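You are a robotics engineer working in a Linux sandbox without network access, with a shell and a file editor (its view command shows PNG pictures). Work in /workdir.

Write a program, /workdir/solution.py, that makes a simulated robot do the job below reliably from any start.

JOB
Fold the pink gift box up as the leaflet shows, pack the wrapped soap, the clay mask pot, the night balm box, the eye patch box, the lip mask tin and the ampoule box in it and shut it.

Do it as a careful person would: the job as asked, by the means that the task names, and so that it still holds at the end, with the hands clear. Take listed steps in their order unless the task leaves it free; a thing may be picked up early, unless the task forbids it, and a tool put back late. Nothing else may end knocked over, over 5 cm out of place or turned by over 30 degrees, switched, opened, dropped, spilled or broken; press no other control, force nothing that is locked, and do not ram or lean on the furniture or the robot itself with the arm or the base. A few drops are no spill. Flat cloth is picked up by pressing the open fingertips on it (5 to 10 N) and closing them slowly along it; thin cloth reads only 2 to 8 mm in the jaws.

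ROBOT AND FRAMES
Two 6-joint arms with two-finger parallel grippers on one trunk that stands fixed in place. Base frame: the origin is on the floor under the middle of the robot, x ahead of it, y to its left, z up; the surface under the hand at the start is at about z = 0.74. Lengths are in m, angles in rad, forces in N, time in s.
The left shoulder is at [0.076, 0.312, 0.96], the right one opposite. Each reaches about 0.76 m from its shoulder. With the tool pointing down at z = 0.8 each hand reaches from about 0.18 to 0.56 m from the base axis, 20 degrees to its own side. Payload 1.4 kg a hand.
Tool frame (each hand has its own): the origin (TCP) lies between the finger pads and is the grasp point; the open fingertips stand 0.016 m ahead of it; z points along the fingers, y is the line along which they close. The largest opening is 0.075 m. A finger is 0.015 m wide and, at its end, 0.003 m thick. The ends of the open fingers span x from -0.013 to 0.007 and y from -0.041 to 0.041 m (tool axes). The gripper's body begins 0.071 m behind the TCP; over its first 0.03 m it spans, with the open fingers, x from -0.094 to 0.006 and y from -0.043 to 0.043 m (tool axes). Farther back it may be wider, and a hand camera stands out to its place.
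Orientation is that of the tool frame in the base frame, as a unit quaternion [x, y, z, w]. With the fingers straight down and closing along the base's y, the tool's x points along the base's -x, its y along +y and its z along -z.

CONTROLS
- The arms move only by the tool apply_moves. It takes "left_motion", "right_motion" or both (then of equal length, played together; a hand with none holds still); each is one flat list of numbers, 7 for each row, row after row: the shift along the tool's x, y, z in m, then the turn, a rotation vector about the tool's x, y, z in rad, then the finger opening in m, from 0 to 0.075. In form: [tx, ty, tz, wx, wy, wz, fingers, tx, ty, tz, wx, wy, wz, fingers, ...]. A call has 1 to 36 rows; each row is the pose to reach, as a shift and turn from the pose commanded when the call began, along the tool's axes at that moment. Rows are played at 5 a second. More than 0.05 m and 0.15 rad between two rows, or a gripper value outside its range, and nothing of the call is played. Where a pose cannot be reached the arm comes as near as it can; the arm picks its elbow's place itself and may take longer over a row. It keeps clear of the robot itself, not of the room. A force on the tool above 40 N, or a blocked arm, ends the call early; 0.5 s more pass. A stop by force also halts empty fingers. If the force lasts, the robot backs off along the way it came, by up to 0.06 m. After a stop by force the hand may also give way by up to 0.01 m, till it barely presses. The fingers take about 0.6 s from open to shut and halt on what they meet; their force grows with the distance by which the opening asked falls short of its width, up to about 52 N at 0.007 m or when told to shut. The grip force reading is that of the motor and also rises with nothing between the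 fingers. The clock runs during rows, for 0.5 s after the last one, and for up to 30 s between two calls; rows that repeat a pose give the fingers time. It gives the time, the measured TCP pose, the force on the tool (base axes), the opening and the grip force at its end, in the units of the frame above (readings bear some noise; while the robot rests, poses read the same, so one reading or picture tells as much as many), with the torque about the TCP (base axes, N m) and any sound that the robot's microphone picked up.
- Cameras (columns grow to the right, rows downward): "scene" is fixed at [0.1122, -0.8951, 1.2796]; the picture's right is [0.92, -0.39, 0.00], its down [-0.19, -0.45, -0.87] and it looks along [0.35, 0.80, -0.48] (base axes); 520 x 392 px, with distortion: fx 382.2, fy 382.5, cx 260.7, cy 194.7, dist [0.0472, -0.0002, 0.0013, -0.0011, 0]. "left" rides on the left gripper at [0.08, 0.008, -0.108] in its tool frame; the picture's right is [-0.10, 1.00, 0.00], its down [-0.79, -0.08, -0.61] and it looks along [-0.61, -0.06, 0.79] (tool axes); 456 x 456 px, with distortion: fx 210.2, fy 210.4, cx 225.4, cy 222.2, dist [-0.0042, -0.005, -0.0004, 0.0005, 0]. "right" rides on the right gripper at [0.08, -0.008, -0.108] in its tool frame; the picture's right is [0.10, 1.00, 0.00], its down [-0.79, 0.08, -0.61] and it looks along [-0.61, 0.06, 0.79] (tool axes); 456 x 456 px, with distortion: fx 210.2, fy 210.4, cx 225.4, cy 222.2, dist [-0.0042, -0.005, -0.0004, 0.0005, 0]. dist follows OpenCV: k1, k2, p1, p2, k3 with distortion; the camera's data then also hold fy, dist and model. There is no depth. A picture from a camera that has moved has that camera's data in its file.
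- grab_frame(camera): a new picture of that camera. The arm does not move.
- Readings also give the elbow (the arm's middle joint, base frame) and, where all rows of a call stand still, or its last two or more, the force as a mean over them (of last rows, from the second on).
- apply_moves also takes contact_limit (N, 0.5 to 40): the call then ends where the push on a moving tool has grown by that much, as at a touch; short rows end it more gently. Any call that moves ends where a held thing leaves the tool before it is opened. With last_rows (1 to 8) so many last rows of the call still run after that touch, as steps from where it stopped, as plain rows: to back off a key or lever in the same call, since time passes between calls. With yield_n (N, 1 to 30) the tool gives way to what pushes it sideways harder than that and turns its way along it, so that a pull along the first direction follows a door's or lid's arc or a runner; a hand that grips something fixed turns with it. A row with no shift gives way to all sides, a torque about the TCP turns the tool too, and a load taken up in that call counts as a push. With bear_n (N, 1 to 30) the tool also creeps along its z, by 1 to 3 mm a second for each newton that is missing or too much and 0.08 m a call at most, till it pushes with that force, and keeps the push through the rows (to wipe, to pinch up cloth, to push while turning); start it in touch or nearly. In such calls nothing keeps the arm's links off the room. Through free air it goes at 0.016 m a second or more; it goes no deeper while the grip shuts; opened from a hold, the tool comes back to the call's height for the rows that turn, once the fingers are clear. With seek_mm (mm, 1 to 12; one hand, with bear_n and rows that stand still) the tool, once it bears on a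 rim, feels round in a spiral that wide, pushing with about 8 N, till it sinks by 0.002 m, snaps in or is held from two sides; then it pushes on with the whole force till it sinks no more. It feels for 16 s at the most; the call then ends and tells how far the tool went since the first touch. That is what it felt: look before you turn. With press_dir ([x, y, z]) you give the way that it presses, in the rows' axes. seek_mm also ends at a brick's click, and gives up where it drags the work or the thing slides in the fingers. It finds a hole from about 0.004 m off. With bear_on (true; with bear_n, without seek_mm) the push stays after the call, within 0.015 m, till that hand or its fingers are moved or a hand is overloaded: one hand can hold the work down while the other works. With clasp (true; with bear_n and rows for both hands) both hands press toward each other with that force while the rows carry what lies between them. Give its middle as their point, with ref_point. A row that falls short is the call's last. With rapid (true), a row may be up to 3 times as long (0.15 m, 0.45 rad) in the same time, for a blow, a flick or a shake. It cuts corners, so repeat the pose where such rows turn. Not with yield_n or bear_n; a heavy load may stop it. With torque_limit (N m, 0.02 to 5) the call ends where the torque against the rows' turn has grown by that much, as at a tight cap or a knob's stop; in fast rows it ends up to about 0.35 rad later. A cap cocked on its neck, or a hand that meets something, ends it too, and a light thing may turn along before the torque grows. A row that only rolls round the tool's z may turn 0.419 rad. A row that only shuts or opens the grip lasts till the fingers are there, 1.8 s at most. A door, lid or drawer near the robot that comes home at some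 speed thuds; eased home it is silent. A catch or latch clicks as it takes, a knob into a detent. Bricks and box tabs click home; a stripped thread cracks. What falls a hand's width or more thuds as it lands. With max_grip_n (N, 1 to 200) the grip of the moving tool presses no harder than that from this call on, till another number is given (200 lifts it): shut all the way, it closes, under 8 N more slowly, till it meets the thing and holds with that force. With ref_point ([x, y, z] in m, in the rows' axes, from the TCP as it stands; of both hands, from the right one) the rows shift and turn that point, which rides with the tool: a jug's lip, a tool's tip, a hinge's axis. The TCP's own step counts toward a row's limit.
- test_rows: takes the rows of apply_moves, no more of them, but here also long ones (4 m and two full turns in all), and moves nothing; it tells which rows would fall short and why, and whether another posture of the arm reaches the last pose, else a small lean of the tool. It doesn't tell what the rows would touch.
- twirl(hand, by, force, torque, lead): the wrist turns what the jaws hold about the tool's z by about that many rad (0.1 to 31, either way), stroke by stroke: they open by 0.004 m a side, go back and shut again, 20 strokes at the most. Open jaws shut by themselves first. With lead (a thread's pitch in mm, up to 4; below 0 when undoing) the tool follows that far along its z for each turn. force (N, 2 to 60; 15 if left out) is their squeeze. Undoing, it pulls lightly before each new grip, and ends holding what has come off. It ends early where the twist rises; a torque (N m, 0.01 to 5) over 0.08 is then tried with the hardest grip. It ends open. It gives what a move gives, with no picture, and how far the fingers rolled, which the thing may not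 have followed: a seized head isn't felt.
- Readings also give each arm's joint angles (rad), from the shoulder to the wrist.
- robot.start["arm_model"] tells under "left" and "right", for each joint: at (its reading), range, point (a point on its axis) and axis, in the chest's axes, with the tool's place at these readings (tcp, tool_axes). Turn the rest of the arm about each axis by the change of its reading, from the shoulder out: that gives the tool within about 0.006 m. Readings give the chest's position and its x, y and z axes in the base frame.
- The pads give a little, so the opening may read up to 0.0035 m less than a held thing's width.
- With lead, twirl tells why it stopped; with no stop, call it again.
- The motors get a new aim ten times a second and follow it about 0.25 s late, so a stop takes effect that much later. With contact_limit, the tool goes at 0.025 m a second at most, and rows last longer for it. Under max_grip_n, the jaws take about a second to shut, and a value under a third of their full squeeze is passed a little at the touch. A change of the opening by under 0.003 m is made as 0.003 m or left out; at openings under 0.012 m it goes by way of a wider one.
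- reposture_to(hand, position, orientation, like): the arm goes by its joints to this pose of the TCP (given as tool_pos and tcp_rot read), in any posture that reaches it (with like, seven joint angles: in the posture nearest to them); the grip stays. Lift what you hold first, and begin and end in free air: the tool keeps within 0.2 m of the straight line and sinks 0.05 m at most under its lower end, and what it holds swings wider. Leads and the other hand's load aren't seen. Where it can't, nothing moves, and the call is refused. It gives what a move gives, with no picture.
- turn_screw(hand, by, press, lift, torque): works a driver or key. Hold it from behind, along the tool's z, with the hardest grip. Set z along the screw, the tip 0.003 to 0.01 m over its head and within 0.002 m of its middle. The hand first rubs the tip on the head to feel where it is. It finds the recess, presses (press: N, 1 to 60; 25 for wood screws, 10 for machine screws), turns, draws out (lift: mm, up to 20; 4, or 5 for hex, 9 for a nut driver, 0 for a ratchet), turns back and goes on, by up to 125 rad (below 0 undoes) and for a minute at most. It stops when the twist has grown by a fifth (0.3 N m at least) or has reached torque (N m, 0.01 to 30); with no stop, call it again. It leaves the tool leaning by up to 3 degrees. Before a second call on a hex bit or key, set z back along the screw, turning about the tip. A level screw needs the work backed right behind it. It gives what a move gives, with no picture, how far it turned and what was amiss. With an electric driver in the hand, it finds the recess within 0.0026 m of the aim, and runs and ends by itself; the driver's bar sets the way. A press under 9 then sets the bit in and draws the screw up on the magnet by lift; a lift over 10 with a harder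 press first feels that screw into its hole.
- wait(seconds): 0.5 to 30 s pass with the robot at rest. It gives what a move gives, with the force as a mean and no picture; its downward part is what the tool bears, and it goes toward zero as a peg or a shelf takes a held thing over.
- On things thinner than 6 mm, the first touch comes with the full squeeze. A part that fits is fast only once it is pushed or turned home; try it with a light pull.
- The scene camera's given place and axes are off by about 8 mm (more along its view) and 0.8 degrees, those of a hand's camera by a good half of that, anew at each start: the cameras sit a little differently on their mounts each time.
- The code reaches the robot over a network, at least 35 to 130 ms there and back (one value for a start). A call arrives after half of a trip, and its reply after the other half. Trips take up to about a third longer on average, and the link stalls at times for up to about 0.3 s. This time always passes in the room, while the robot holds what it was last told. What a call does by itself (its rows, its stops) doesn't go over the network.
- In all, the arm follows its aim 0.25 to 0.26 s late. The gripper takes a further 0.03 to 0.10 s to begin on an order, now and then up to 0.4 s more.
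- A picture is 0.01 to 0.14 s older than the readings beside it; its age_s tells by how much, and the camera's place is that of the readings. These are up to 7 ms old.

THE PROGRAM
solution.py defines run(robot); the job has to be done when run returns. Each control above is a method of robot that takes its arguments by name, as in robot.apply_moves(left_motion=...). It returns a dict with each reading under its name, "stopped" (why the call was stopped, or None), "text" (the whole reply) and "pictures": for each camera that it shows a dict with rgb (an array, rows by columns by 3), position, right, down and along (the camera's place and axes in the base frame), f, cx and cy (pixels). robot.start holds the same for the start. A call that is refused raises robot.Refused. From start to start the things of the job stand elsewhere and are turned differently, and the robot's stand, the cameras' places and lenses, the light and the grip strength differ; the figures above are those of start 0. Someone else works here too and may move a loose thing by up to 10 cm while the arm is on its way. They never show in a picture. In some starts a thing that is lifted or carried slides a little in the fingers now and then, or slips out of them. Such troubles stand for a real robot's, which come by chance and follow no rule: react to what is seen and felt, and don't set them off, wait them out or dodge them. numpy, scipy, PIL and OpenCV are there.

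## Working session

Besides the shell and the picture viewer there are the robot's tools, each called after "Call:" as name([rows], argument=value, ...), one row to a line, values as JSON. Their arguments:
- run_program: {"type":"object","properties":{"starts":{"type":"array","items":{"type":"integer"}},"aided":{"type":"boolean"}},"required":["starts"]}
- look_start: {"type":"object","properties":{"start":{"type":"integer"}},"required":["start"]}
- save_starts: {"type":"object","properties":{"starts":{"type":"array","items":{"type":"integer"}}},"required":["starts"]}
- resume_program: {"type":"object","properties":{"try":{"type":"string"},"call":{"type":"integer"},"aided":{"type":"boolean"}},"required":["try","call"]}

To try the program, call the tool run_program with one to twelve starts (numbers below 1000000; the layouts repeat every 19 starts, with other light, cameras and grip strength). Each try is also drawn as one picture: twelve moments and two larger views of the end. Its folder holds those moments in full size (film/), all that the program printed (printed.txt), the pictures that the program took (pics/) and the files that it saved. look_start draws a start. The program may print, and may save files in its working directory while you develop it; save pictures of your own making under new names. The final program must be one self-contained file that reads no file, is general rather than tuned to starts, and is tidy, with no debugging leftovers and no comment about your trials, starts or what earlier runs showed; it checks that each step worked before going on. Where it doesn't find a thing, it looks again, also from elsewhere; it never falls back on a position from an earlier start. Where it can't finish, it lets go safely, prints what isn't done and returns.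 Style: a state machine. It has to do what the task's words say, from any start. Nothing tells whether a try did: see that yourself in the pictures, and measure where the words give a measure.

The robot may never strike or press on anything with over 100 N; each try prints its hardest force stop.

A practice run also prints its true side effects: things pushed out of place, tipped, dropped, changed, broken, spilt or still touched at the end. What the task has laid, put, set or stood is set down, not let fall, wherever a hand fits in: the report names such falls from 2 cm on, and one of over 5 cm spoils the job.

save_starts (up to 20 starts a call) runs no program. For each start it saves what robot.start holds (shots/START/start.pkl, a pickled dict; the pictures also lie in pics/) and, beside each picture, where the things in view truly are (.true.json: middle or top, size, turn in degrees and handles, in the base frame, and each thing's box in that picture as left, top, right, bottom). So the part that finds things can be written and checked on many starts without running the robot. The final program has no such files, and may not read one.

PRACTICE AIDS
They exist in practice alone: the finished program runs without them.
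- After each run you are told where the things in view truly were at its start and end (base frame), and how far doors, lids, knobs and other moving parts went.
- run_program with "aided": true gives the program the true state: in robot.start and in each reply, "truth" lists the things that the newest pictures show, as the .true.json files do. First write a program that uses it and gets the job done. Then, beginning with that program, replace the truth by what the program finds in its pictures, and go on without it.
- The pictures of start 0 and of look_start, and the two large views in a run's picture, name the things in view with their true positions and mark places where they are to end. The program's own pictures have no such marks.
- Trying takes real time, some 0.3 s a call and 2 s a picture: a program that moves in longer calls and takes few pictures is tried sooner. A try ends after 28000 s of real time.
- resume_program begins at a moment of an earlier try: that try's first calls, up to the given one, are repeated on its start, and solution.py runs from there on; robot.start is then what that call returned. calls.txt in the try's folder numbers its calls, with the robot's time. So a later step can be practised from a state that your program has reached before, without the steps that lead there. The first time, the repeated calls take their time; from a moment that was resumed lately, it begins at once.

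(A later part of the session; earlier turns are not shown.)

```bash
cd /workdir/dev; cat p6_rig.py p7_fold.py
```

```text
# ---------------------------------------------------------------- looking and making room

SPOTS = (("lid", -0.2), ("floor", -0.04), ("floor", 0.04), ("front", 0.1), ("inner", 0.165))
GAZE = np.array([0.024, 0.0, 0.156])    # middle of what a hand's camera sees best, tool frame


def heading(degrees):
    return np.array([math.cos(math.radians(degrees)), math.sin(math.radians(degrees)), 0.0])


def upright(degrees, tip_forward=0.0):
    """Fingers down with the camera side towards a heading, or tipped away from the camera."""
    return axes(-UP, heading(degrees)) @ turn([0, 1, 0], -math.radians(tip_forward))


def places(x, y, yaw):
    """Motions on the table, as an array of poses."""
    x, y, yaw = np.broadcast_arrays(x, y, yaw)
    T = np.tile(np.eye(4), x.shape + (1, 1))
    T[..., 0, 0], T[..., 0, 1], T[..., 0, 3] = np.cos(yaw), -np.sin(yaw), x
    T[..., 1, 0], T[..., 1, 1], T[..., 1, 3] = np.sin(yaw), np.cos(yaw), y
    return T


class Way:
    """A way of doing a step: the arm, its farthest poses for the box at the origin, what speaks
    against it, and whatever else the step needs to know."""

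    def __init__(self, arm, poses, cost=0.0, **details):
        self.arm, self.poses, self.cost = arm, np.array(poses), cost
        self.__dict__.update(details)

    def reached(self, T, spare):
        """For each of some places of the box, whether the arm reaches all of the poses."""
        good = np.ones(len(T), bool)
        for target in self.poses:
            good[good] = self.arm.reaches(T[good] @ target, spare)
        return good

    def price(self, T):
        return self.cost + 0.3 * self.arm.effort(T @ self.poses[0])


class Rig:
    """The robot with its newest reading, and what it knows of the box and the table."""

    def __init__(self, robot):
        self.robot, self.reading = robot, dict(robot.start)
        self.estimate, self.room = Estimate(), None
        self.arms = {hand: Arm(self, hand) for hand in HANDS}
        self.left, self.right = self.arms.values()

    def call(self, name, **arguments):
        reply = getattr(self.robot, name)(**arguments)
        self.reading = self.reading | reply
        return reply

    def picture(self, camera):
        return self.call("grab_frame", camera=camera)["pictures"][camera]

    @property
    def box(self):
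        return self.estimate.box

    @property
    def place(self):
        """Motion from the box at the origin to where it stands."""
        return places(*self.estimate.mean[:3])

    @property
    def model(self):
        """The box as it is folded now, at the origin."""
        return self.box.moved(0, 0, 0)

    def view(self, camera):
        picture = self.picture(camera)
        return View(picture) if camera == "scene" else self.arms[camera].view(picture)

    def face(self, arm, point, avoid=None):
        """Bring a hand's camera over a point, or as near to that as it gets."""
        inward = unit((arm.kin.base - point) * [1, 1, 0])
        ways = [(degrees, tip, back) for degrees in range(0, 360, 15) for tip in (0, 15, 30)
                for back in (0, 0.05, 0.1, 0.15, -0.05)]
        poses = np.array([tool_at(point + back * inward, upright(degrees, tip), GAZE)
                          for degrees, tip, back in ways])
        cost = arm.effort(poses) + [0.02 * tip + 20 * abs(back) for _, tip, back in ways]
        if avoid is not None:
            cost += 5 * np.maximum(poses[:, :3, 0] @ avoid[:3, 0], 0)
        self.reach(arm, poses[np.argmin(cost + 100 * ~arm.reaches(poses))])

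    def look(self, arm, at=(0.0, 0.0), groups=()):
        """Look at the box from over a point of it, and from elsewhere if that doesn't do."""
        self.estimate.loosen(0.01, *CREASES)
        for attempt in range(3):
            self.face(arm, carry(self.box.frame(), [*at, 0.0]), arm.goal if attempt else None)
            views = [self.view(arm.hand), self.view("scene")]
            if attempt == 2:
                self.estimate.find(views[1])
            if self.estimate.update(views, groups):
                return
            self.estimate.disturb(0.02)
        raise Trouble("the box isn't seen as expected")

    def holds(self, spots=SPOTS, width=0.0):
        """The ways to press on the box with the fingertips, where it lies on the table."""
        model, found = self.model, []
        rims, frames = model.rims(), model.frames()
        for (name, v), u in itertools.product(spots, (0.0, -0.06 + width / 3, 0.06 - width / 3)):
            if carry(frames[name], [u, v, 0.0])[2] > TABLE + 0.006:
                continue
            point = np.array([u, v, TABLE + CARD])
            for degrees, tip in itertools.product(range(0, 360, 20), (0, 18, 36)):
                T = tool_at(point, upright(degrees, tip))
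                if not touches([shifted(T, k * UP) for k in (0, 0.02, 0.04)], width, rims, 0.009):
                    found += [Way(arm, [T, shifted(T, 0.08 * UP)], 0.03 * tip + 10 * abs(u),
                                  point=point, width=width) for arm in self.arms.values()]
        return found

    def pair(self, ways, holds, T, spare):
        """The best way of doing a step and of holding the box meanwhile, for a place of it."""
        best, found = np.inf, None
        for way in ways:
            rest = [hold for hold in holds if hold.arm is not way.arm]
            if rest:
                gaps = arms_apart(way.arm.kin.balls(T @ way.poses), rest[0].arm.kin.balls(
                    T @ np.array([hold.poses for hold in rest])))
                cost = np.where(gaps > 0.012 + spare, 200 * np.maximum(0.05 - gaps, 0)
                                + [hold.cost for hold in rest], np.inf) + way.price(T)
                if cost.min() < best:
                    best, found = cost.min(), (way, rest[int(np.argmin(cost))])
        return found

    def choose(self, ways, holds, footing, T, spare):
        """The first of some places of the box at which a step can be done, and how."""
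        first = np.array([way.reached(T, spare) for way in ways]) & self.room.bears(T, footing, spare)
        for k in np.flatnonzero(first.any(0))[:40]:
            able = list(itertools.compress(ways, first[:, k]))
            if holds is None:
                return k, (min(able, key=lambda way: way.price(T[k])), None)
            near = np.zeros(len(holds), bool)
            for arm in {way.arm.other for way in able}:
                own = np.array([hold.arm is arm for hold in holds])
                near[own] = arm.reaches(T[k] @ np.array([hold.poses for hold in holds])[own],
                                        spare).all(1)
            found = self.pair(able, list(itertools.compress(holds, near)), T[k], spare)
            if found:
                return k, found
        return None, None

    def station(self, ways, holds=None, footing=()):
        """See to it that the box stands where one of some ways of doing a step is in reach,
        together with one of some ways of holding it, and with the points of footing over the
        table. It gives the best way and hold, or None for both if there is no such place."""
        shifts = np.array(np.meshgrid(np.arange(-0.21, 0.22, 0.015), np.arange(-0.3, 0.31, 0.03),
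                                      np.radians(np.arange(-64, 65, 8)))).reshape(3, -1).T
        shifts = shifts[np.argsort(np.linalg.norm(shifts * [1, 1, 0.2], axis=1))]
        for _ in range(4 if ways else 0):
            for spare in (0.008, 0.0):
                found = self.choose(ways, holds, footing, self.place[None], spare)[1]
                if found:
                    return found
            now = self.estimate.mean[:3]
            goals = now + shifts[self.room.passable(self.model, now, shifts)]
            batches = itertools.product((0.018, 0.01), np.array_split(goals, len(goals) // 100 + 1))
            for spare, batch in batches:
                k, found = self.choose(ways, holds, footing, places(*batch.T), spare)
                if found:
                    self.slide(batch[k])
                    break
            else:
                break
        return None, None

    def clear_for(self, arm, poses):
        """Take the other hand out of the way of one that is to go to some poses."""
        if arm.gap(arm.route(poses[0]) + list(poses)) < 0.03:
            arm.other.rise(0.1)
            if arm.other.gap(arm.other.route(arm.other.berth)) < 0:
                arm.travel(arm.berth)
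            arm.other.travel(arm.other.berth)

    def reach(self, arm, T, width=OPEN):
        """Bring a hand to a pose over the box."""
        arm.rise(0.1)
        self.clear_for(arm, [T])
        arm.travel(T, width)

    def join(self, arm, T, width):
        """Bring a hand to a pose over the box while the other one holds the box."""
        arm.rise(0.1)
        if arm.gap(arm.route(T)) < 0.01:
            arm.travel(arm.berth, width)
        arm.travel(T, width)

    def pin(self, hold, force=12.0):
        """Press the box on the table."""
        arm, (T, over) = hold.arm, self.place @ hold.poses
        self.reach(arm, over, hold.width)
        arm.bear(T, carry(self.place, hold.point), force)

    def unpin(self, hold):
        hold.arm.lift_off()
        hold.arm.move(shifted(hold.arm.goal, 0.065 * UP))

    def let_go(self):
        """After a mishap, bring both hands back to where they wait."""
        for _ in range(3):
            try:
                for arm in self.arms.values():
                    arm.back_out()
                for arm in sorted(self.arms.values(), key=lambda arm: -arm.gap(arm.route(arm.berth))):
                    arm.travel(arm.berth, OPEN)
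                return
            except Halt:
                continue

    def slide(self, goal):
        """Move the box with two fingertips pressed on its floor."""
        now = self.estimate.mean[:3].copy()
        count = int(np.linalg.norm((goal - now) * [1, 1, 0.2]) / 0.012) + 2
        path = places(*np.linspace(now, goal, count).T)
        holds = [hold for hold in self.holds([("floor", 0.0)], OPEN)
                 if hold.reached(path, 0.0).all()]
        if not holds:
            raise Trouble("the box's floor is out of reach")
        hold = min(holds, key=lambda hold: hold.price(path[0]) + 3 * (hold.arm is self.left))
        arm, point, T = hold.arm, hold.point, hold.poses[0]
        self.clear_for(arm, path[[0, count // 2, -1]] @ hold.poses[1])
        self.pin(hold, 10.0)
        drag = -5 * (goal - now) * [1, 1, 0] / max(np.linalg.norm((goal - now)[:2]), 0.01)
        for part in np.array_split(path, count // 8 + 1):
            arm.move(*[arm.pressing(P @ T, carry(P, point), 10 * UP + drag) for P in part])
            arm.keep(part[-1] @ T, 10)
        for _ in range(3):
            if apart(path[-1] @ T, arm.tool())[0] > 0.006:
                arm.move(hold=1)
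                arm.keep(path[-1] @ T, 10)
        arm.lift_off()
        self.estimate.mean[:3] = goal
        self.estimate.disturb(0.01)
        self.look(arm)


# ---------------------------------------------------------------- folding

PAD = 0.003                             # thickness of a fingertip
PRESS = 19.0                            # N with which the claw stands on the card


class Crease:
    """A crease of a box: a point of it, and the directions round it."""

    def __init__(self, box, name, along=0.0):
        panel = PANELS[name]
        T = box.frames()[panel.parent]
        self.point, self.length = carry(T, panel.hinge + along * panel.axis), panel.length
        self.out, self.up, self.axis = T[:3, :3] @ panel.out, T[:3, 2], T[:3, :3] @ panel.axis

    def way(self, degrees):
        """Direction of the panel when it is folded that far."""
        return self.out * math.cos(math.radians(degrees)) + self.up * math.sin(math.radians(degrees))

    def at(self, radius, degrees):
        return self.point + radius * self.way(degrees)

    def grip(self, degrees, side, pitch=0.0):
        """Tool axes for taking the panel by its faces, over its edge."""
        return axes(-self.way(degrees), side * self.axis) @ turn([0, 1, 0], math.radians(pitch))


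class Claw:
    """The hand as a claw for a panel that lies flat: one fingertip stands on the card inside the
    crease, and the other takes the panel's edge by friction and brings it up as the hand rolls."""

    def __init__(self, crease, side, pitch):
        self.crease, self.side, self.pitch = crease, side, pitch
        self.inset = OPEN - crease.length - 0.009

    def sole(self, width, share):
        """A point between the inner fingertip (share 0) and the outer one (1), tool frame."""
        return np.array([0.0015 - 0.0055 * np.sign(self.pitch),
                         self.side * (width / 2 + PAD) * (1 - 2 * share), 0.016])

    def pose(self, roll, width=OPEN, share=0.0, place=None):
        if place is None:
            place = self.crease.at(-self.inset - PAD, 0)
        return tool_at(place, self.crease.grip(90 + roll, self.side, self.pitch),
                       self.sole(width, share))

    def poses(self, roll):
        """The farthest poses of a stroke."""
        return [self.pose(0), shifted(self.pose(0), 0.07 * UP), self.pose(roll, 0.06)]

    def press(self, arm, rolls, share, opening=None, force=PRESS, **options):
        """Roll about the point that the hand stands on, wherever that has got to."""
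        now = arm.get("gripper_width")
        place = carry(arm.tool(), self.sole(now, share))
        arm.move(*[arm.pressing(self.pose(roll, opening or now, share, place), place, force * UP)
                   for roll in rolls], turn_step=0.149, **options)
        arm.keep(None, force)

    def bite(self, arm, roll, flat):
        """Stand on the card and close on the edge. At a flat panel both fingertips have to be
        down, and the fingers then stall. It gives the roll at which they do, or None."""
        share, shut = 0.4 if flat else 0.0, self.inset + self.crease.length - 0.005
        self.press(arm, [roll], share)
        for _ in range(4):
            before = arm.tool()[:3, 3]
            arm.move(width=shut, hold=2, max_grip_n=25)
            if not flat or arm.get("grip_force") > 8:
                return roll
            outward = (arm.tool()[:3, 3] - before) @ self.crease.out > 0.002
            roll += 1.4 if outward else -1.4
            arm.move(width=OPEN, hold=1)
            self.press(arm, [roll], share)
        return None

    def stroke(self, arm, roll, last, flat):
        arm.rig.reach(arm, shifted(self.pose(roll), 0.07 * UP))
        arm.touch(self.pose(roll))
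        level = self.bite(arm, roll, flat)
        if level is not None:
            roll = level + 6
            self.press(arm, [roll], 0, width=self.crease.length - 0.002, max_grip_n=6)
            while roll < last and arm.get("gripper_width") > self.crease.length:
                rolls = np.minimum(roll + np.array([6.5, 13]), last)
                self.press(arm, np.unique(rolls), 0)
                roll = rolls[-1]
        arm.width = arm.get("gripper_width")
        self.press(arm, [roll], 0.4 * (level is None), OPEN, 8, width=OPEN, max_grip_n=200)
        arm.trim, place = np.zeros(3), carry(arm.tool(), self.sole(OPEN, 0))
        arm.move(self.pose(roll, place=place + 0.012 * UP), self.pose(0, place=place + 0.08 * UP),
                 step=0.02)
        return level


def over_fold(rest):
    """How far a crease has to be folded to stay at an angle when let go."""
    return rest / 0.53


def raised(rig, name):
    """The angle at which a panel's edge stands over its crease."""
    return rig.estimate.angle(name) + (rig.estimate.angle("top") if name == "inner" else 0)


def claw_up(rig, name, along, attempt):
    """Bring a flat panel's edge off the table by one stroke."""
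    arm, crease = rig.right, Crease(rig.model, name, along)
    footing = [crease.at(-0.03, 0), crease.at(crease.length + 0.02, 0)]
    kinds = [(side, pitch) for pitch in np.roll([8, -8], attempt) for side in (1, -1)]
    for least in (42, 34, 26):
        way, _ = rig.station([Way(arm, Claw(crease, *kind).poses(least), 10 * k, kind=kind)
                              for k, kind in enumerate(kinds)], footing=footing)
        if way:
            break
    else:
        raise Trouble(f"there is no room to bring the {name} panel within reach")
    claw = Claw(Crease(rig.box, name, along), *way.kind)
    last = max(r for r in range(least, 49) if r == least or arm.reaches(claw.poses(r)).all())
    inward = unit((arm.kin.base - claw.crease.point) * [1, 1, 0])
    level = -0.8 + 1.2 * inward @ claw.crease.out      # under load the arm tips the hand outward
    flat = raised(rig, name) < 5
    claw.stroke(arm, level if flat else level + 2.5, last, flat)


class Pinch:
    """The hand holds a panel by its faces, over its edge, and swings it about the crease."""
    LIFT = 0.005                        # the crease is held a little off the table

    def __init__(self, crease, angle, side, pitch):
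        self.crease, self.angle, self.side, self.pitch = crease, angle, side, pitch
        self.first = float(np.clip(52 + angle, 55, max(angle, 90)))
        room = (crease.at(crease.length, angle)[2] - TABLE - 0.003) / crease.way(self.first)[2]
        self.depth = min(room - 0.006 * abs(math.sin(math.radians(pitch))), 0.02)

    def pose(self, angle, lift=0.0, aside=0.0):
        """With the panel's edge between the fingers, at an angle of the panel."""
        R = self.crease.grip(max(angle, self.first), self.side, self.pitch)
        edge = self.crease.at(self.crease.length, angle) + lift * UP
        return tool_at(edge - self.depth * self.crease.way(max(angle, self.first))
                       + aside * R[:, 1] * self.side, R)

    def approach(self):
        """Over the edge and round it, with the outer finger just clear of it."""
        T = self.pose(self.angle, aside=0.008)
        ends = carry(T, [[x, y, TIP[2]] for x in (-0.004, 0.007) for y in (-0.025, 0.025)])
        T = shifted(T, UP * max(TABLE + 0.003 - ends[:, 2].min(), 0.0))
        return [shifted(T, 0.075 * UP), shifted(T, 0.015 * UP - 0.012 * T[:3, 2]), T]

    def poses(self, last):
        return self.approach() + [self.pose(a, self.LIFT) for a in np.linspace(self.first, last, 5)]

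    def take(self, arm):
        over, near, T = self.approach()
        arm.rig.reach(arm, over, 0.044)
        arm.move(near, hold=1)
        arm.settle()
        arm.move(T, step=0.01)
        arm.move((self.pose(self.angle), 0.012), step=0.004)
        arm.move(width=0, hold=2, max_grip_n=12)

    def swing(self, arm, last):
        """Fold the panel that far, let it come back to where it stays, and let go."""
        count = int((last - self.angle) / 8) + 2
        arm.move(*[self.pose(a, self.LIFT * min(k / 3, 1)) for k, a in
                   enumerate(np.linspace(self.angle, last, count))][1:], hold=2, max_grip_n=35)
        rest = max(0.53 * last + 3, self.first)
        arm.move(*[self.pose(a, 0.5 * self.LIFT) for a in np.linspace(last, rest, 8)[1:]])
        arm.move(width=0.04, hold=1, max_grip_n=200)
        arm.move(shifted(arm.goal, 0.04 * self.crease.way(rest)))


def swing_up(rig, name, along, target, least):
    """Pinch a panel whose edge is off the table and fold it to a target angle, or as near to that
    as the arm gets. It tells whether there was room for that."""
    arm, angle = rig.right, raised(rig, name)
    crease = Crease(rig.model, name, along)
    kinds = [(side, pitch) for pitch in (0, 15, -15, 28, -28) for side in (1, -1)]
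    footing = [crease.at(-0.02, 0)]
    for last in np.linspace(target, least, 3):
        way, _ = rig.station([Way(arm, Pinch(crease, angle, *kind).poses(last), 0.3 * abs(kind[1]),
                                  kind=kind) for kind in kinds], footing=footing)
        if way:
            pinch = Pinch(Crease(rig.box, name, along), raised(rig, name), *way.kind)
            pinch.take(arm)
            pinch.swing(arm, last)
            return True
    return False


def fold_flat(rig, name, goal, least, along=0.0, at=(0.0, 0.0)):
    """Fold a panel up from the table till it stays at about the goal angle."""
    target = over_fold(goal)
    for attempt in range(P.get('tries',16)):
        angle = raised(rig, name)
        if angle > least:
            return
        try:
            swung = angle > 14 and swing_up(rig, name, along, target, over_fold(least + 4))
            if not swung:
                claw_up(rig, name, along, attempt)
        except Halt:
            swung = True
            rig.let_go()
        rig.estimate.disturb(0.01)
        angles = np.radians(np.arange(0, 112 if swung else angle + 40, 3))
        rig.look(rig.right, at, [[{name: a} for a in angles]])
    raise Trouble(f"the {name} panel doesn't stay up")
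P={}
```

```bash
cd /workdir/dev; cat p8_wall.py x_dev.py y.sh t17.py lib.py
```

```text
# ---------------------------------------------------------------- the ears and the front wall

class Fork:
    """The fingers straddle an ear from above, and the wrist rolls it round its crease."""

    def __init__(self, box, name, side, lean):
        wall = name.split()[0]
        self.first = math.degrees(box.folds[name])
        self.loose = Crease(box, name)
        self.held = Crease(box.folded({wall: math.radians(90 - lean)}), name)
        self.side = side                # 1 with the camera towards the ear's tip

    def pose(self, degrees, crease=None):
        crease = crease or self.held
        down = -self.held.axis * np.sign(self.held.axis[2])
        return tool_at(crease.at(0.035 + 0.008 * self.side, degrees),
                       axes(down, self.side * self.held.way(degrees)))

    def approach(self):
        T = self.pose(self.first, self.loose)
        return [shifted(T, 0.07 * UP), T]

    def poses(self, last):
        return self.approach() + [self.pose(a) for a in np.linspace(self.first, last, 4)[1:]] + [
            shifted(self.pose(85), 0.07 * UP)]


def fold_ear(rig, name):
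    """One hand holds the box down while the other folds an ear in."""
    last = 148
    kinds = list(itertools.product((1, -1), (12, 7)))
    way, hold = rig.station([Way(arm, Fork(rig.model, name, *kind).poses(last), -0.2 * kind[1],
                                 kind=kind) for kind in kinds for arm in rig.arms.values()],
                            rig.holds(), [[0, 0, 0]])
    if not way:
        raise Trouble(f"there is no room to reach the {name}")
    arm, fork = way.arm, Fork(rig.box, name, *way.kind)
    over, down = fork.approach()
    rig.pin(hold)
    rig.join(arm, over, 0.04)
    arm.move(down, step=0.02, hold=1)
    arm.settle(0.003)
    arm.move((fork.pose(fork.first), 0.012), step=0.004)
    arm.move(*[fork.pose(a) for a in np.linspace(fork.first, last, 18)], width=0.004, hold=6)
    arm.move(*[fork.pose(a) for a in np.linspace(last, 85, 8)[1:]])
    arm.move(width=0.025)
    arm.move(shifted(arm.goal, 0.07 * UP))
    rig.unpin(hold)
    rig.estimate.disturb(0.005)
    side = name.split()[0]
    rig.estimate.loosen(0.1, side)
    rig.look(arm, (0.04 * PANELS[side].out[0], 0.06 * PANELS[name].out[1]),
             [[{name: a} for a in np.radians(np.arange(0, 120, 4))]])


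class Straddle:
    """A hand at the front wall. Shut, it gets under the inner wall's edge and carries the strip
    up and over. Then the outer finger backs the wall while the inner one folds the rest down.
    Places are given as (outward, up) from the wall's crease."""
    RIDGE = np.array([-0.002, 0.053])

    def __init__(self, box, side, pitch):
        self.crease, self.side, self.pitch = Crease(box, "front", 0.018 * side), side, pitch
        self.wall = math.degrees(box.folds["front"])
        self.bend = math.degrees(box.folds["top"] + box.folds["inner"])

    def pose(self, inner, lean, width=0.0):
        """With the inner fingertip at a place."""
        point = self.crease.point + inner[0] * self.crease.out + inner[1] * UP
        return tool_at(point, self.crease.grip(90 - lean, self.side, self.pitch),
                       [0.0015, self.side * width / 2, TIP[2]]), width

    def under(self, wall, bend, radius=0.028):
        """A place just under the inner wall."""
        return (0.056 * heading(wall) + radius * heading(wall + bend)
                + 0.004 * heading(wall + bend - 90))[:2]

    def raising(self):
        edge = self.under(self.wall, self.bend, 0.052)
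        low = max(edge[1] - 0.022, 0.0045)
        return ([self.pose((edge[0] + s, low + z), 35) for s, z in ((0.012, 0.09), (0.012, 0), (-0.014, 0))]
                + [self.pose(self.under(wall, self.bend + 6), np.interp(wall, [40, 80], [35, 45]))
                   for wall in np.linspace(self.wall + 20, 85, 7)])

    def turning(self):
        return [self.pose(self.under(85, self.bend + 6), 45, 0.045),
                self.pose((-0.02, 0.079), 45, 0.045), self.pose((-0.03, 0.075), 44, 0.043)]

    def tucking(self, degrees):
        """With the inner fingertip on the inner wall, when that hangs by so many degrees."""
        inner = self.RIDGE - 0.034 * heading(degrees)[:2]
        outer = np.array([0.0, np.interp(degrees, [-30, 0, 30, 90], [0.043, 0.038, 0.03, 0.019])])
        return self.pose(inner, math.degrees(math.atan2(inner[1] - outer[1], outer[0] - inner[0])),
                         float(np.linalg.norm(inner - outer)))

    def poses(self):
        return [T for T, _ in self.raising()[:2] + self.turning()[::2]
                + [self.tucking(degrees) for degrees in (30, 80)]] + [
                    shifted(self.tucking(80)[0], 0.06 * UP)]


# ---- development harness
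import pickle, os, copy, time
np.set_printoptions(linewidth=220,suppress=True,precision=3)
INRUN='runs' in os.getcwd()
LOG=open('log.txt','w') if INRUN else None
ST=int(os.getcwd().split('start')[-1].split('_')[0]) if INRUN else 0
NAMES={'right side':'near','left side':'far','front wall':'front','wall top':'top','inner wall':'inner','back wall':'back','lid':'lid','lid flap':'flap','right lid wing':'near wing','left lid wing':'far wing','right front ear':'near front ear','left front ear':'far front ear','right back ear':'near back ear','left back ear':'far back ear'}
class D:
    n=0; log={}; T={}; fresh=[]; tag=''
def say(*a): print(f'#{D.n}',*a,file=LOG,flush=True)
_call=Rig.call
def _note(rig,r):
    if r.get('truth'): D.fresh=[t['name'].replace('pink gift box ','') for t in r['truth']]
    for t in r.get('truth') or []: D.T[t['name'].replace('pink gift box ','')]=t
    D.log[D.n]=dict(last={k:v for k,v in rig.reading.items() if k not in('pictures','truth','arm_model')},T=dict(D.T),fresh=list(D.fresh),pics=dict(r.get('pictures') or {}),tag=D.tag,aim={h:a.aim for h,a in rig.arms.items()},mem={'tag':D.tag})
def _logged(rig,name,**kw):
    r=_call(rig,name,**kw); D.n+=1; _note(rig,r)
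    if name!='grab_frame':
        import inspect
        who=[f.function for f in inspect.stack(0)[1:7] if f.function not in('play','move','call','main','run','<module>')][:2]
        for h in HANDS:
            if h+'_motion' in kw: st(rig.arms[h],'  '+'<'.join(who))
    if name=='apply_moves' and 'out of reach' in r['text']: say('SHORT',[x for x in r['text'].split('\n') if 'out of reach' in x][0][55:])
    if r.get('stopped'): say('STOP',r['stopped'][:110])
    for k,v in r.items():
        if v and ('sound' in k or 'hear' in k): say('SOUND',v)
    return r
Rig.call=_logged
def truebox():
    b=D.T['pink gift box']; return Box(b['centre'][0],b['centre'][1],np.radians((b['yaw']+360)%360-180),{v:np.radians(D.T[k]['now']) for k,v in NAMES.items() if k in D.T})
def short(n): return ''.join(w[0] if i or ' ' in n else w for i,w in enumerate(n.split()))
def truth():
    if 'pink gift box' not in D.T: return ''
    b=D.T['pink gift box']
    return f"[{b['centre'][0]*1000:.0f} {b['centre'][1]*1000:.0f} {(b['centre'][2]-0.741)*1000:.0f} y{(b['yaw']+360)%360-180:.0f} t{b['tilt']}] "+' '.join(f"{short(v)}={D.T[k]['now']:.0f}" for k,v in NAMES.items() if k in D.fresh and abs(D.T[k]['now'])>0.7)
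def st(arm,tag=''):
    T=arm.tool(); say(tag,arm.hand[0],'tip',((carry(T,TIP)-[0,0,TABLE])*1000).round().astype(int),'err',((carry(T,TIP)-carry(arm.goal,TIP))*1000).round().astype(int),f"w {arm.get('gripper_width')*1000:.1f} g {arm.get('grip_force'):.0f} F",np.round(arm.get('force')).astype(int),truth())
def snap(rig,extra=None):
    """remember the program's state at this call, for resuming"""
    robot=rig.robot; rig.robot=None; D.log[D.n]['state']=pickle.dumps((rig,extra)); rig.robot=robot; say('SNAP')
def run(robot):
    extra=None
    if globals().get('RESUME'):
        L=pickle.load(open(f'/workdir/runs/{RESUME[0]}/log.pkl','rb')); D.n=RESUME[1]; e=L[D.n]; D.T=dict(e['T']); D.fresh=e['fresh']
        D.log={0:L[0],D.n:e}; rig,extra=Unpick(L[RESUME[-1]]['state']); rig.robot=robot
        if len(RESUME)>2:
            rig.reading=dict(e['last']); b=truebox(); c=carry(b.frame(),[0,-0.002,0]); E=rig.estimate; E.place(Box(c[0],c[1],b.yaw),0.003)
            for k,v in NAMES.items():
                if k in D.T: E.assume(v,np.radians(D.T[k]['now']),0.03)
            for h,a in rig.arms.items():
                a.resume(); a.aim=e['aim'][h]; a.width=a.get('gripper_width')
    else:
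        rig=Rig(robot); _note(rig,robot.start); D.log[0]['start']={k:v for k,v in robot.start.items() if k!='pictures'}
    try: main(rig) if extra is None else main(rig,extra)
    except Trouble as e: say('TROUBLE',e)
    finally: pickle.dump(D.log,open('log.pkl','wb'))
import io
class _P(pickle.Pickler):
    def persistent_id(s,o): return o.__name__ if isinstance(o,type) and globals().get(o.__name__) is o and o.__module__==__name__ else None
class _U(pickle.Unpickler):
    def persistent_load(s,i): return globals()[i]
def Pick(o):
    f=io.BytesIO(); _P(f).dump(o); return f.getvalue()
def Unpick(b): return _U(io.BytesIO(b)).load()
def snap(rig,extra=None):
    robot=rig.robot; rig.robot=None; D.log[D.n]['state']=Pick((rig,extra)); rig.robot=robot; say('SNAP')
def lean(heading,tilt,roll=0):
    h=np.radians(heading); t=np.radians(tilt); d=np.array([np.cos(h),np.sin(h),0])
    return axes(d*np.sin(t)-UP*np.cos(t),-d*np.cos(t)-UP*np.sin(t))@turn(UP,np.radians(roll))

XE=[.235,.28,.25,.2,.238,.229,.198,.226,.34,.24,.308,.244,.247,.25,.238,.34,.244,.247,.177]
XL=[.623,.668,.65,.6,.65,.62,.59,.62,.76,.638,.73,.614,.67,.7,.63,.705,.656,.63,.583]
ITEMS=['wrapped soap','clay mask pot','night balm box','eye patch box','lip mask tin','ampoule box']
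def stub_room(rig):
    import json,glob
    T={}
    for f in glob.glob(f'/workdir/shots/{ST%19}/pics/*.true.json'):
        d=json.load(open(f)); d=d if isinstance(d,list) else d.get('things',d)
        for t in d: T[t['name']]=t
    x,y=GRID[...,0],GRID[...,1]; b=rig.box
    table=(x>XE[ST%19])&(y>b.y-0.45); things=(x>XL[ST%19])|(x<0.17)
    for n in ITEMS:
        if n in T: things|=np.hypot(x-T[n]['centre'][0],y-T[n]['centre'][1])<0.065
    rig.room=Room(table,things)
def begin(rig):
    v=View(rig.robot.start['pictures']['scene']); rig.estimate.find(v); rig.estimate.update([v]); stub_room(rig); rig.look(rig.right)
_update=Estimate.update
def _logged_update(E,views,groups=()):
    before=Pick((E,[(v.camera,v.given,v.pivot,v.gain,v.free>0) for v in views],list(groups))); t=time.time()
    mean0,cov0=E.mean.copy(),E.cov.copy()
    ok=_update(E,views,groups); D.log[D.n].setdefault('updates',[]).append(before); o=''
    if 'pink gift box' in D.T:
        b=truebox(); c=carry(E.box.frame(),[0,0.002,0]); o=f"err {np.array([(c[0]-b.x)*1000,(c[1]-b.y)*1000,np.degrees(E.mean[2]-b.yaw)]).round(1)} "
        o+=' '.join(f"{short(v)} {E.angle(v):.0f}/{D.T[k]['now']:.0f}{'' if k in D.fresh else '?'}" if k in D.T else f"{short(v)} {E.angle(v):.0f}/-" for k,v in NAMES.items() if abs(E.angle(v))>2.5 or abs(D.T.get(k,{}).get('now',0))>2.5)
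    bad=False
    if 'pink gift box' in D.T and D.n>0:
        wrong=[v for k,v in NAMES.items() if k in D.fresh and v not in('top','inner') and abs(E.angle(v)-D.T[k]['now'])>10]
        bad=not ok or wrong or np.hypot(c[0]-b.x,c[1]-b.y)>0.013 or ('inner wall' in D.fresh and abs(E.angle('top')+E.angle('inner')-np.degrees(b.folds['top']+b.folds['inner']))>14)
    say('LOOK','BAD' if bad else 'good',ok,f'{E.agreement:.2f} at {E.mean[0]:.3f} {E.mean[1]:.3f} {np.degrees(E.mean[2]):.0f}',o,f'{time.time()-t:.1f}s')
    if bad and CHEAT:
        E.mean,E.cov=mean0,cov0
        c=carry(b.frame(),[0,-0.002,0]); E.place(Box(c[0],c[1],b.yaw),0.003)
        for k,v in NAMES.items():
            if k in D.fresh: E.assume(v,np.radians(D.T[k]['now']),0.03)
        return True
    return ok
CHEAT=True
Estimate.update=_logged_update
def tv(*names):
    inv={v:k for k,v in NAMES.items()}
    return ' '.join(f"{short(n)}={D.T[inv[n]]['now']:.1f}{'' if inv[n] in D.fresh else '?'}" for n in names if inv[n] in D.T)
def local(arm):
    return (carry(inverse(truebox().frame()),carry(arm.tool(),TIP))*1000+[0,2,0]).round().astype(int)
#!/bin/bash
# usage: y.sh < experiment  (all tidy parts + harness + main(rig))
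cd /workdir; cat dev/p[1-9]*_*.py dev/x_dev.py - > solution.py; python3 -m py_compile solution.py
exec(open('/workdir/dev/lib.py').read())
def slide(self,g): print('   slide',(g-self.estimate.mean[:3])*[1000,1000,57.3],'->',g*[1,1,57.3]); self.estimate.mean[:3]=g
Rig.slide=slide
for k in map(int,sys.argv[1:]):
    rig=layout_rig(k); print('layout',k,rig.estimate.mean[:3]*[1,1,57.3])
    for n in PANELS:
        if n in('near','far') or 'ear' in n: rig.estimate.assume(n,np.radians(70),0.01)
    rig.estimate.assume('inner',np.radians(22),0.01)
    kinds=[(side,pitch) for side in (1,-1) for pitch in (0,12,-12)]
    way,hold=rig.station([Way(arm,Straddle(rig.model,*k).poses(),0.2*abs(k[1]),kind=k) for k in kinds for arm in rig.arms.values()],rig.holds(SPOTS[1:2]),[[0,0.08,0]])
    print('  ',way and (way.arm.hand,way.kind,hold.point))
import pickle,json,glob,os,sys,time
for f in sorted(glob.glob('/workdir/dev/p[1-9]*_*.py')): exec(compile(open(f).read(),f,'exec'))
np.set_printoptions(linewidth=200,suppress=True,precision=3)
def load(run): return pickle.load(open(f'/workdir/runs/{run}/log.pkl','rb'))
def meas(l,h): return pose(Rotation.from_quat(l[h+'_tcp_rot']).as_matrix(),l[h+'_tool_pos'])
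NAMES={'right side':'near','left side':'far','front wall':'front','wall top':'top','inner wall':'inner','back wall':'back','lid':'lid','lid flap':'flap','right lid wing':'near wing','left lid wing':'far wing','right front ear':'near front ear','left front ear':'far front ear','right back ear':'near back ear','left back ear':'far back ear'}
def truebox(T):
    b=T['pink gift box']; return Box(b['centre'][0],b['centre'][1],np.radians((b['yaw']+360)%360-180),{v:np.radians(T[k]['now']) for k,v in NAMES.items() if k in T})
def draw(view,box,scale=2,reach=3,gamma=0.6):
    im=cv2.resize((255*(view.rgb[...,::-1]/255.)**gamma).astype(np.uint8),None,fx=scale,fy=scale,interpolation=cv2.INTER_CUBIC)
    e=Edges(view,box); m,s=e.match(reach)
    for p,o,l,k in zip(e.pixels,e.outline,e.line,s):
        cv2.circle(im,tuple(int(v) for v in ((p+0.5)*scale-0.5).round()),1,((0,255,0) if o else (255,0,0) if l else (255,255,0)) if k>0.2 else (0,0,255),-1)
    return im
def sheet(ims,cols,out='/workdir/v/a.png'):
    H=max(i.shape[0] for i in ims);W=max(i.shape[1] for i in ims)
    ims=[cv2.copyMakeBorder(i,0,H-i.shape[0],0,W-i.shape[1],0) for i in ims]
    while len(ims)%cols: ims.append(np.zeros_like(ims[0]))
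    cv2.imwrite(out,np.vstack([np.hstack(ims[r:r+cols]) for r in range(0,len(ims),cols)]))
def truth(k):
    T={}
    for f in glob.glob(f'/workdir/shots/{k}/pics/*.true.json'):
        d=json.load(open(f)); d=d if isinstance(d,list) else d.get('things',d)
        for t in d: T[t['name'].replace('pink gift box ','')]=t
    return T
def start(k): return pickle.load(open(f'/workdir/shots/{k}/start.pkl','rb'))
class R_: pass
def mkrig(s):
    r=R_(); r.start=s; return Rig(r)
def layout_rig(k):
    src=open('/workdir/dev/x_dev.py').read(); g=globals(); g['ST']=k
    exec(src[src.index('XE=['):src.index('def begin')],g)
    rig=mkrig(start(k)); rig.estimate.place(truebox(truth(k)),0.001); stub_room(rig); return rig
```

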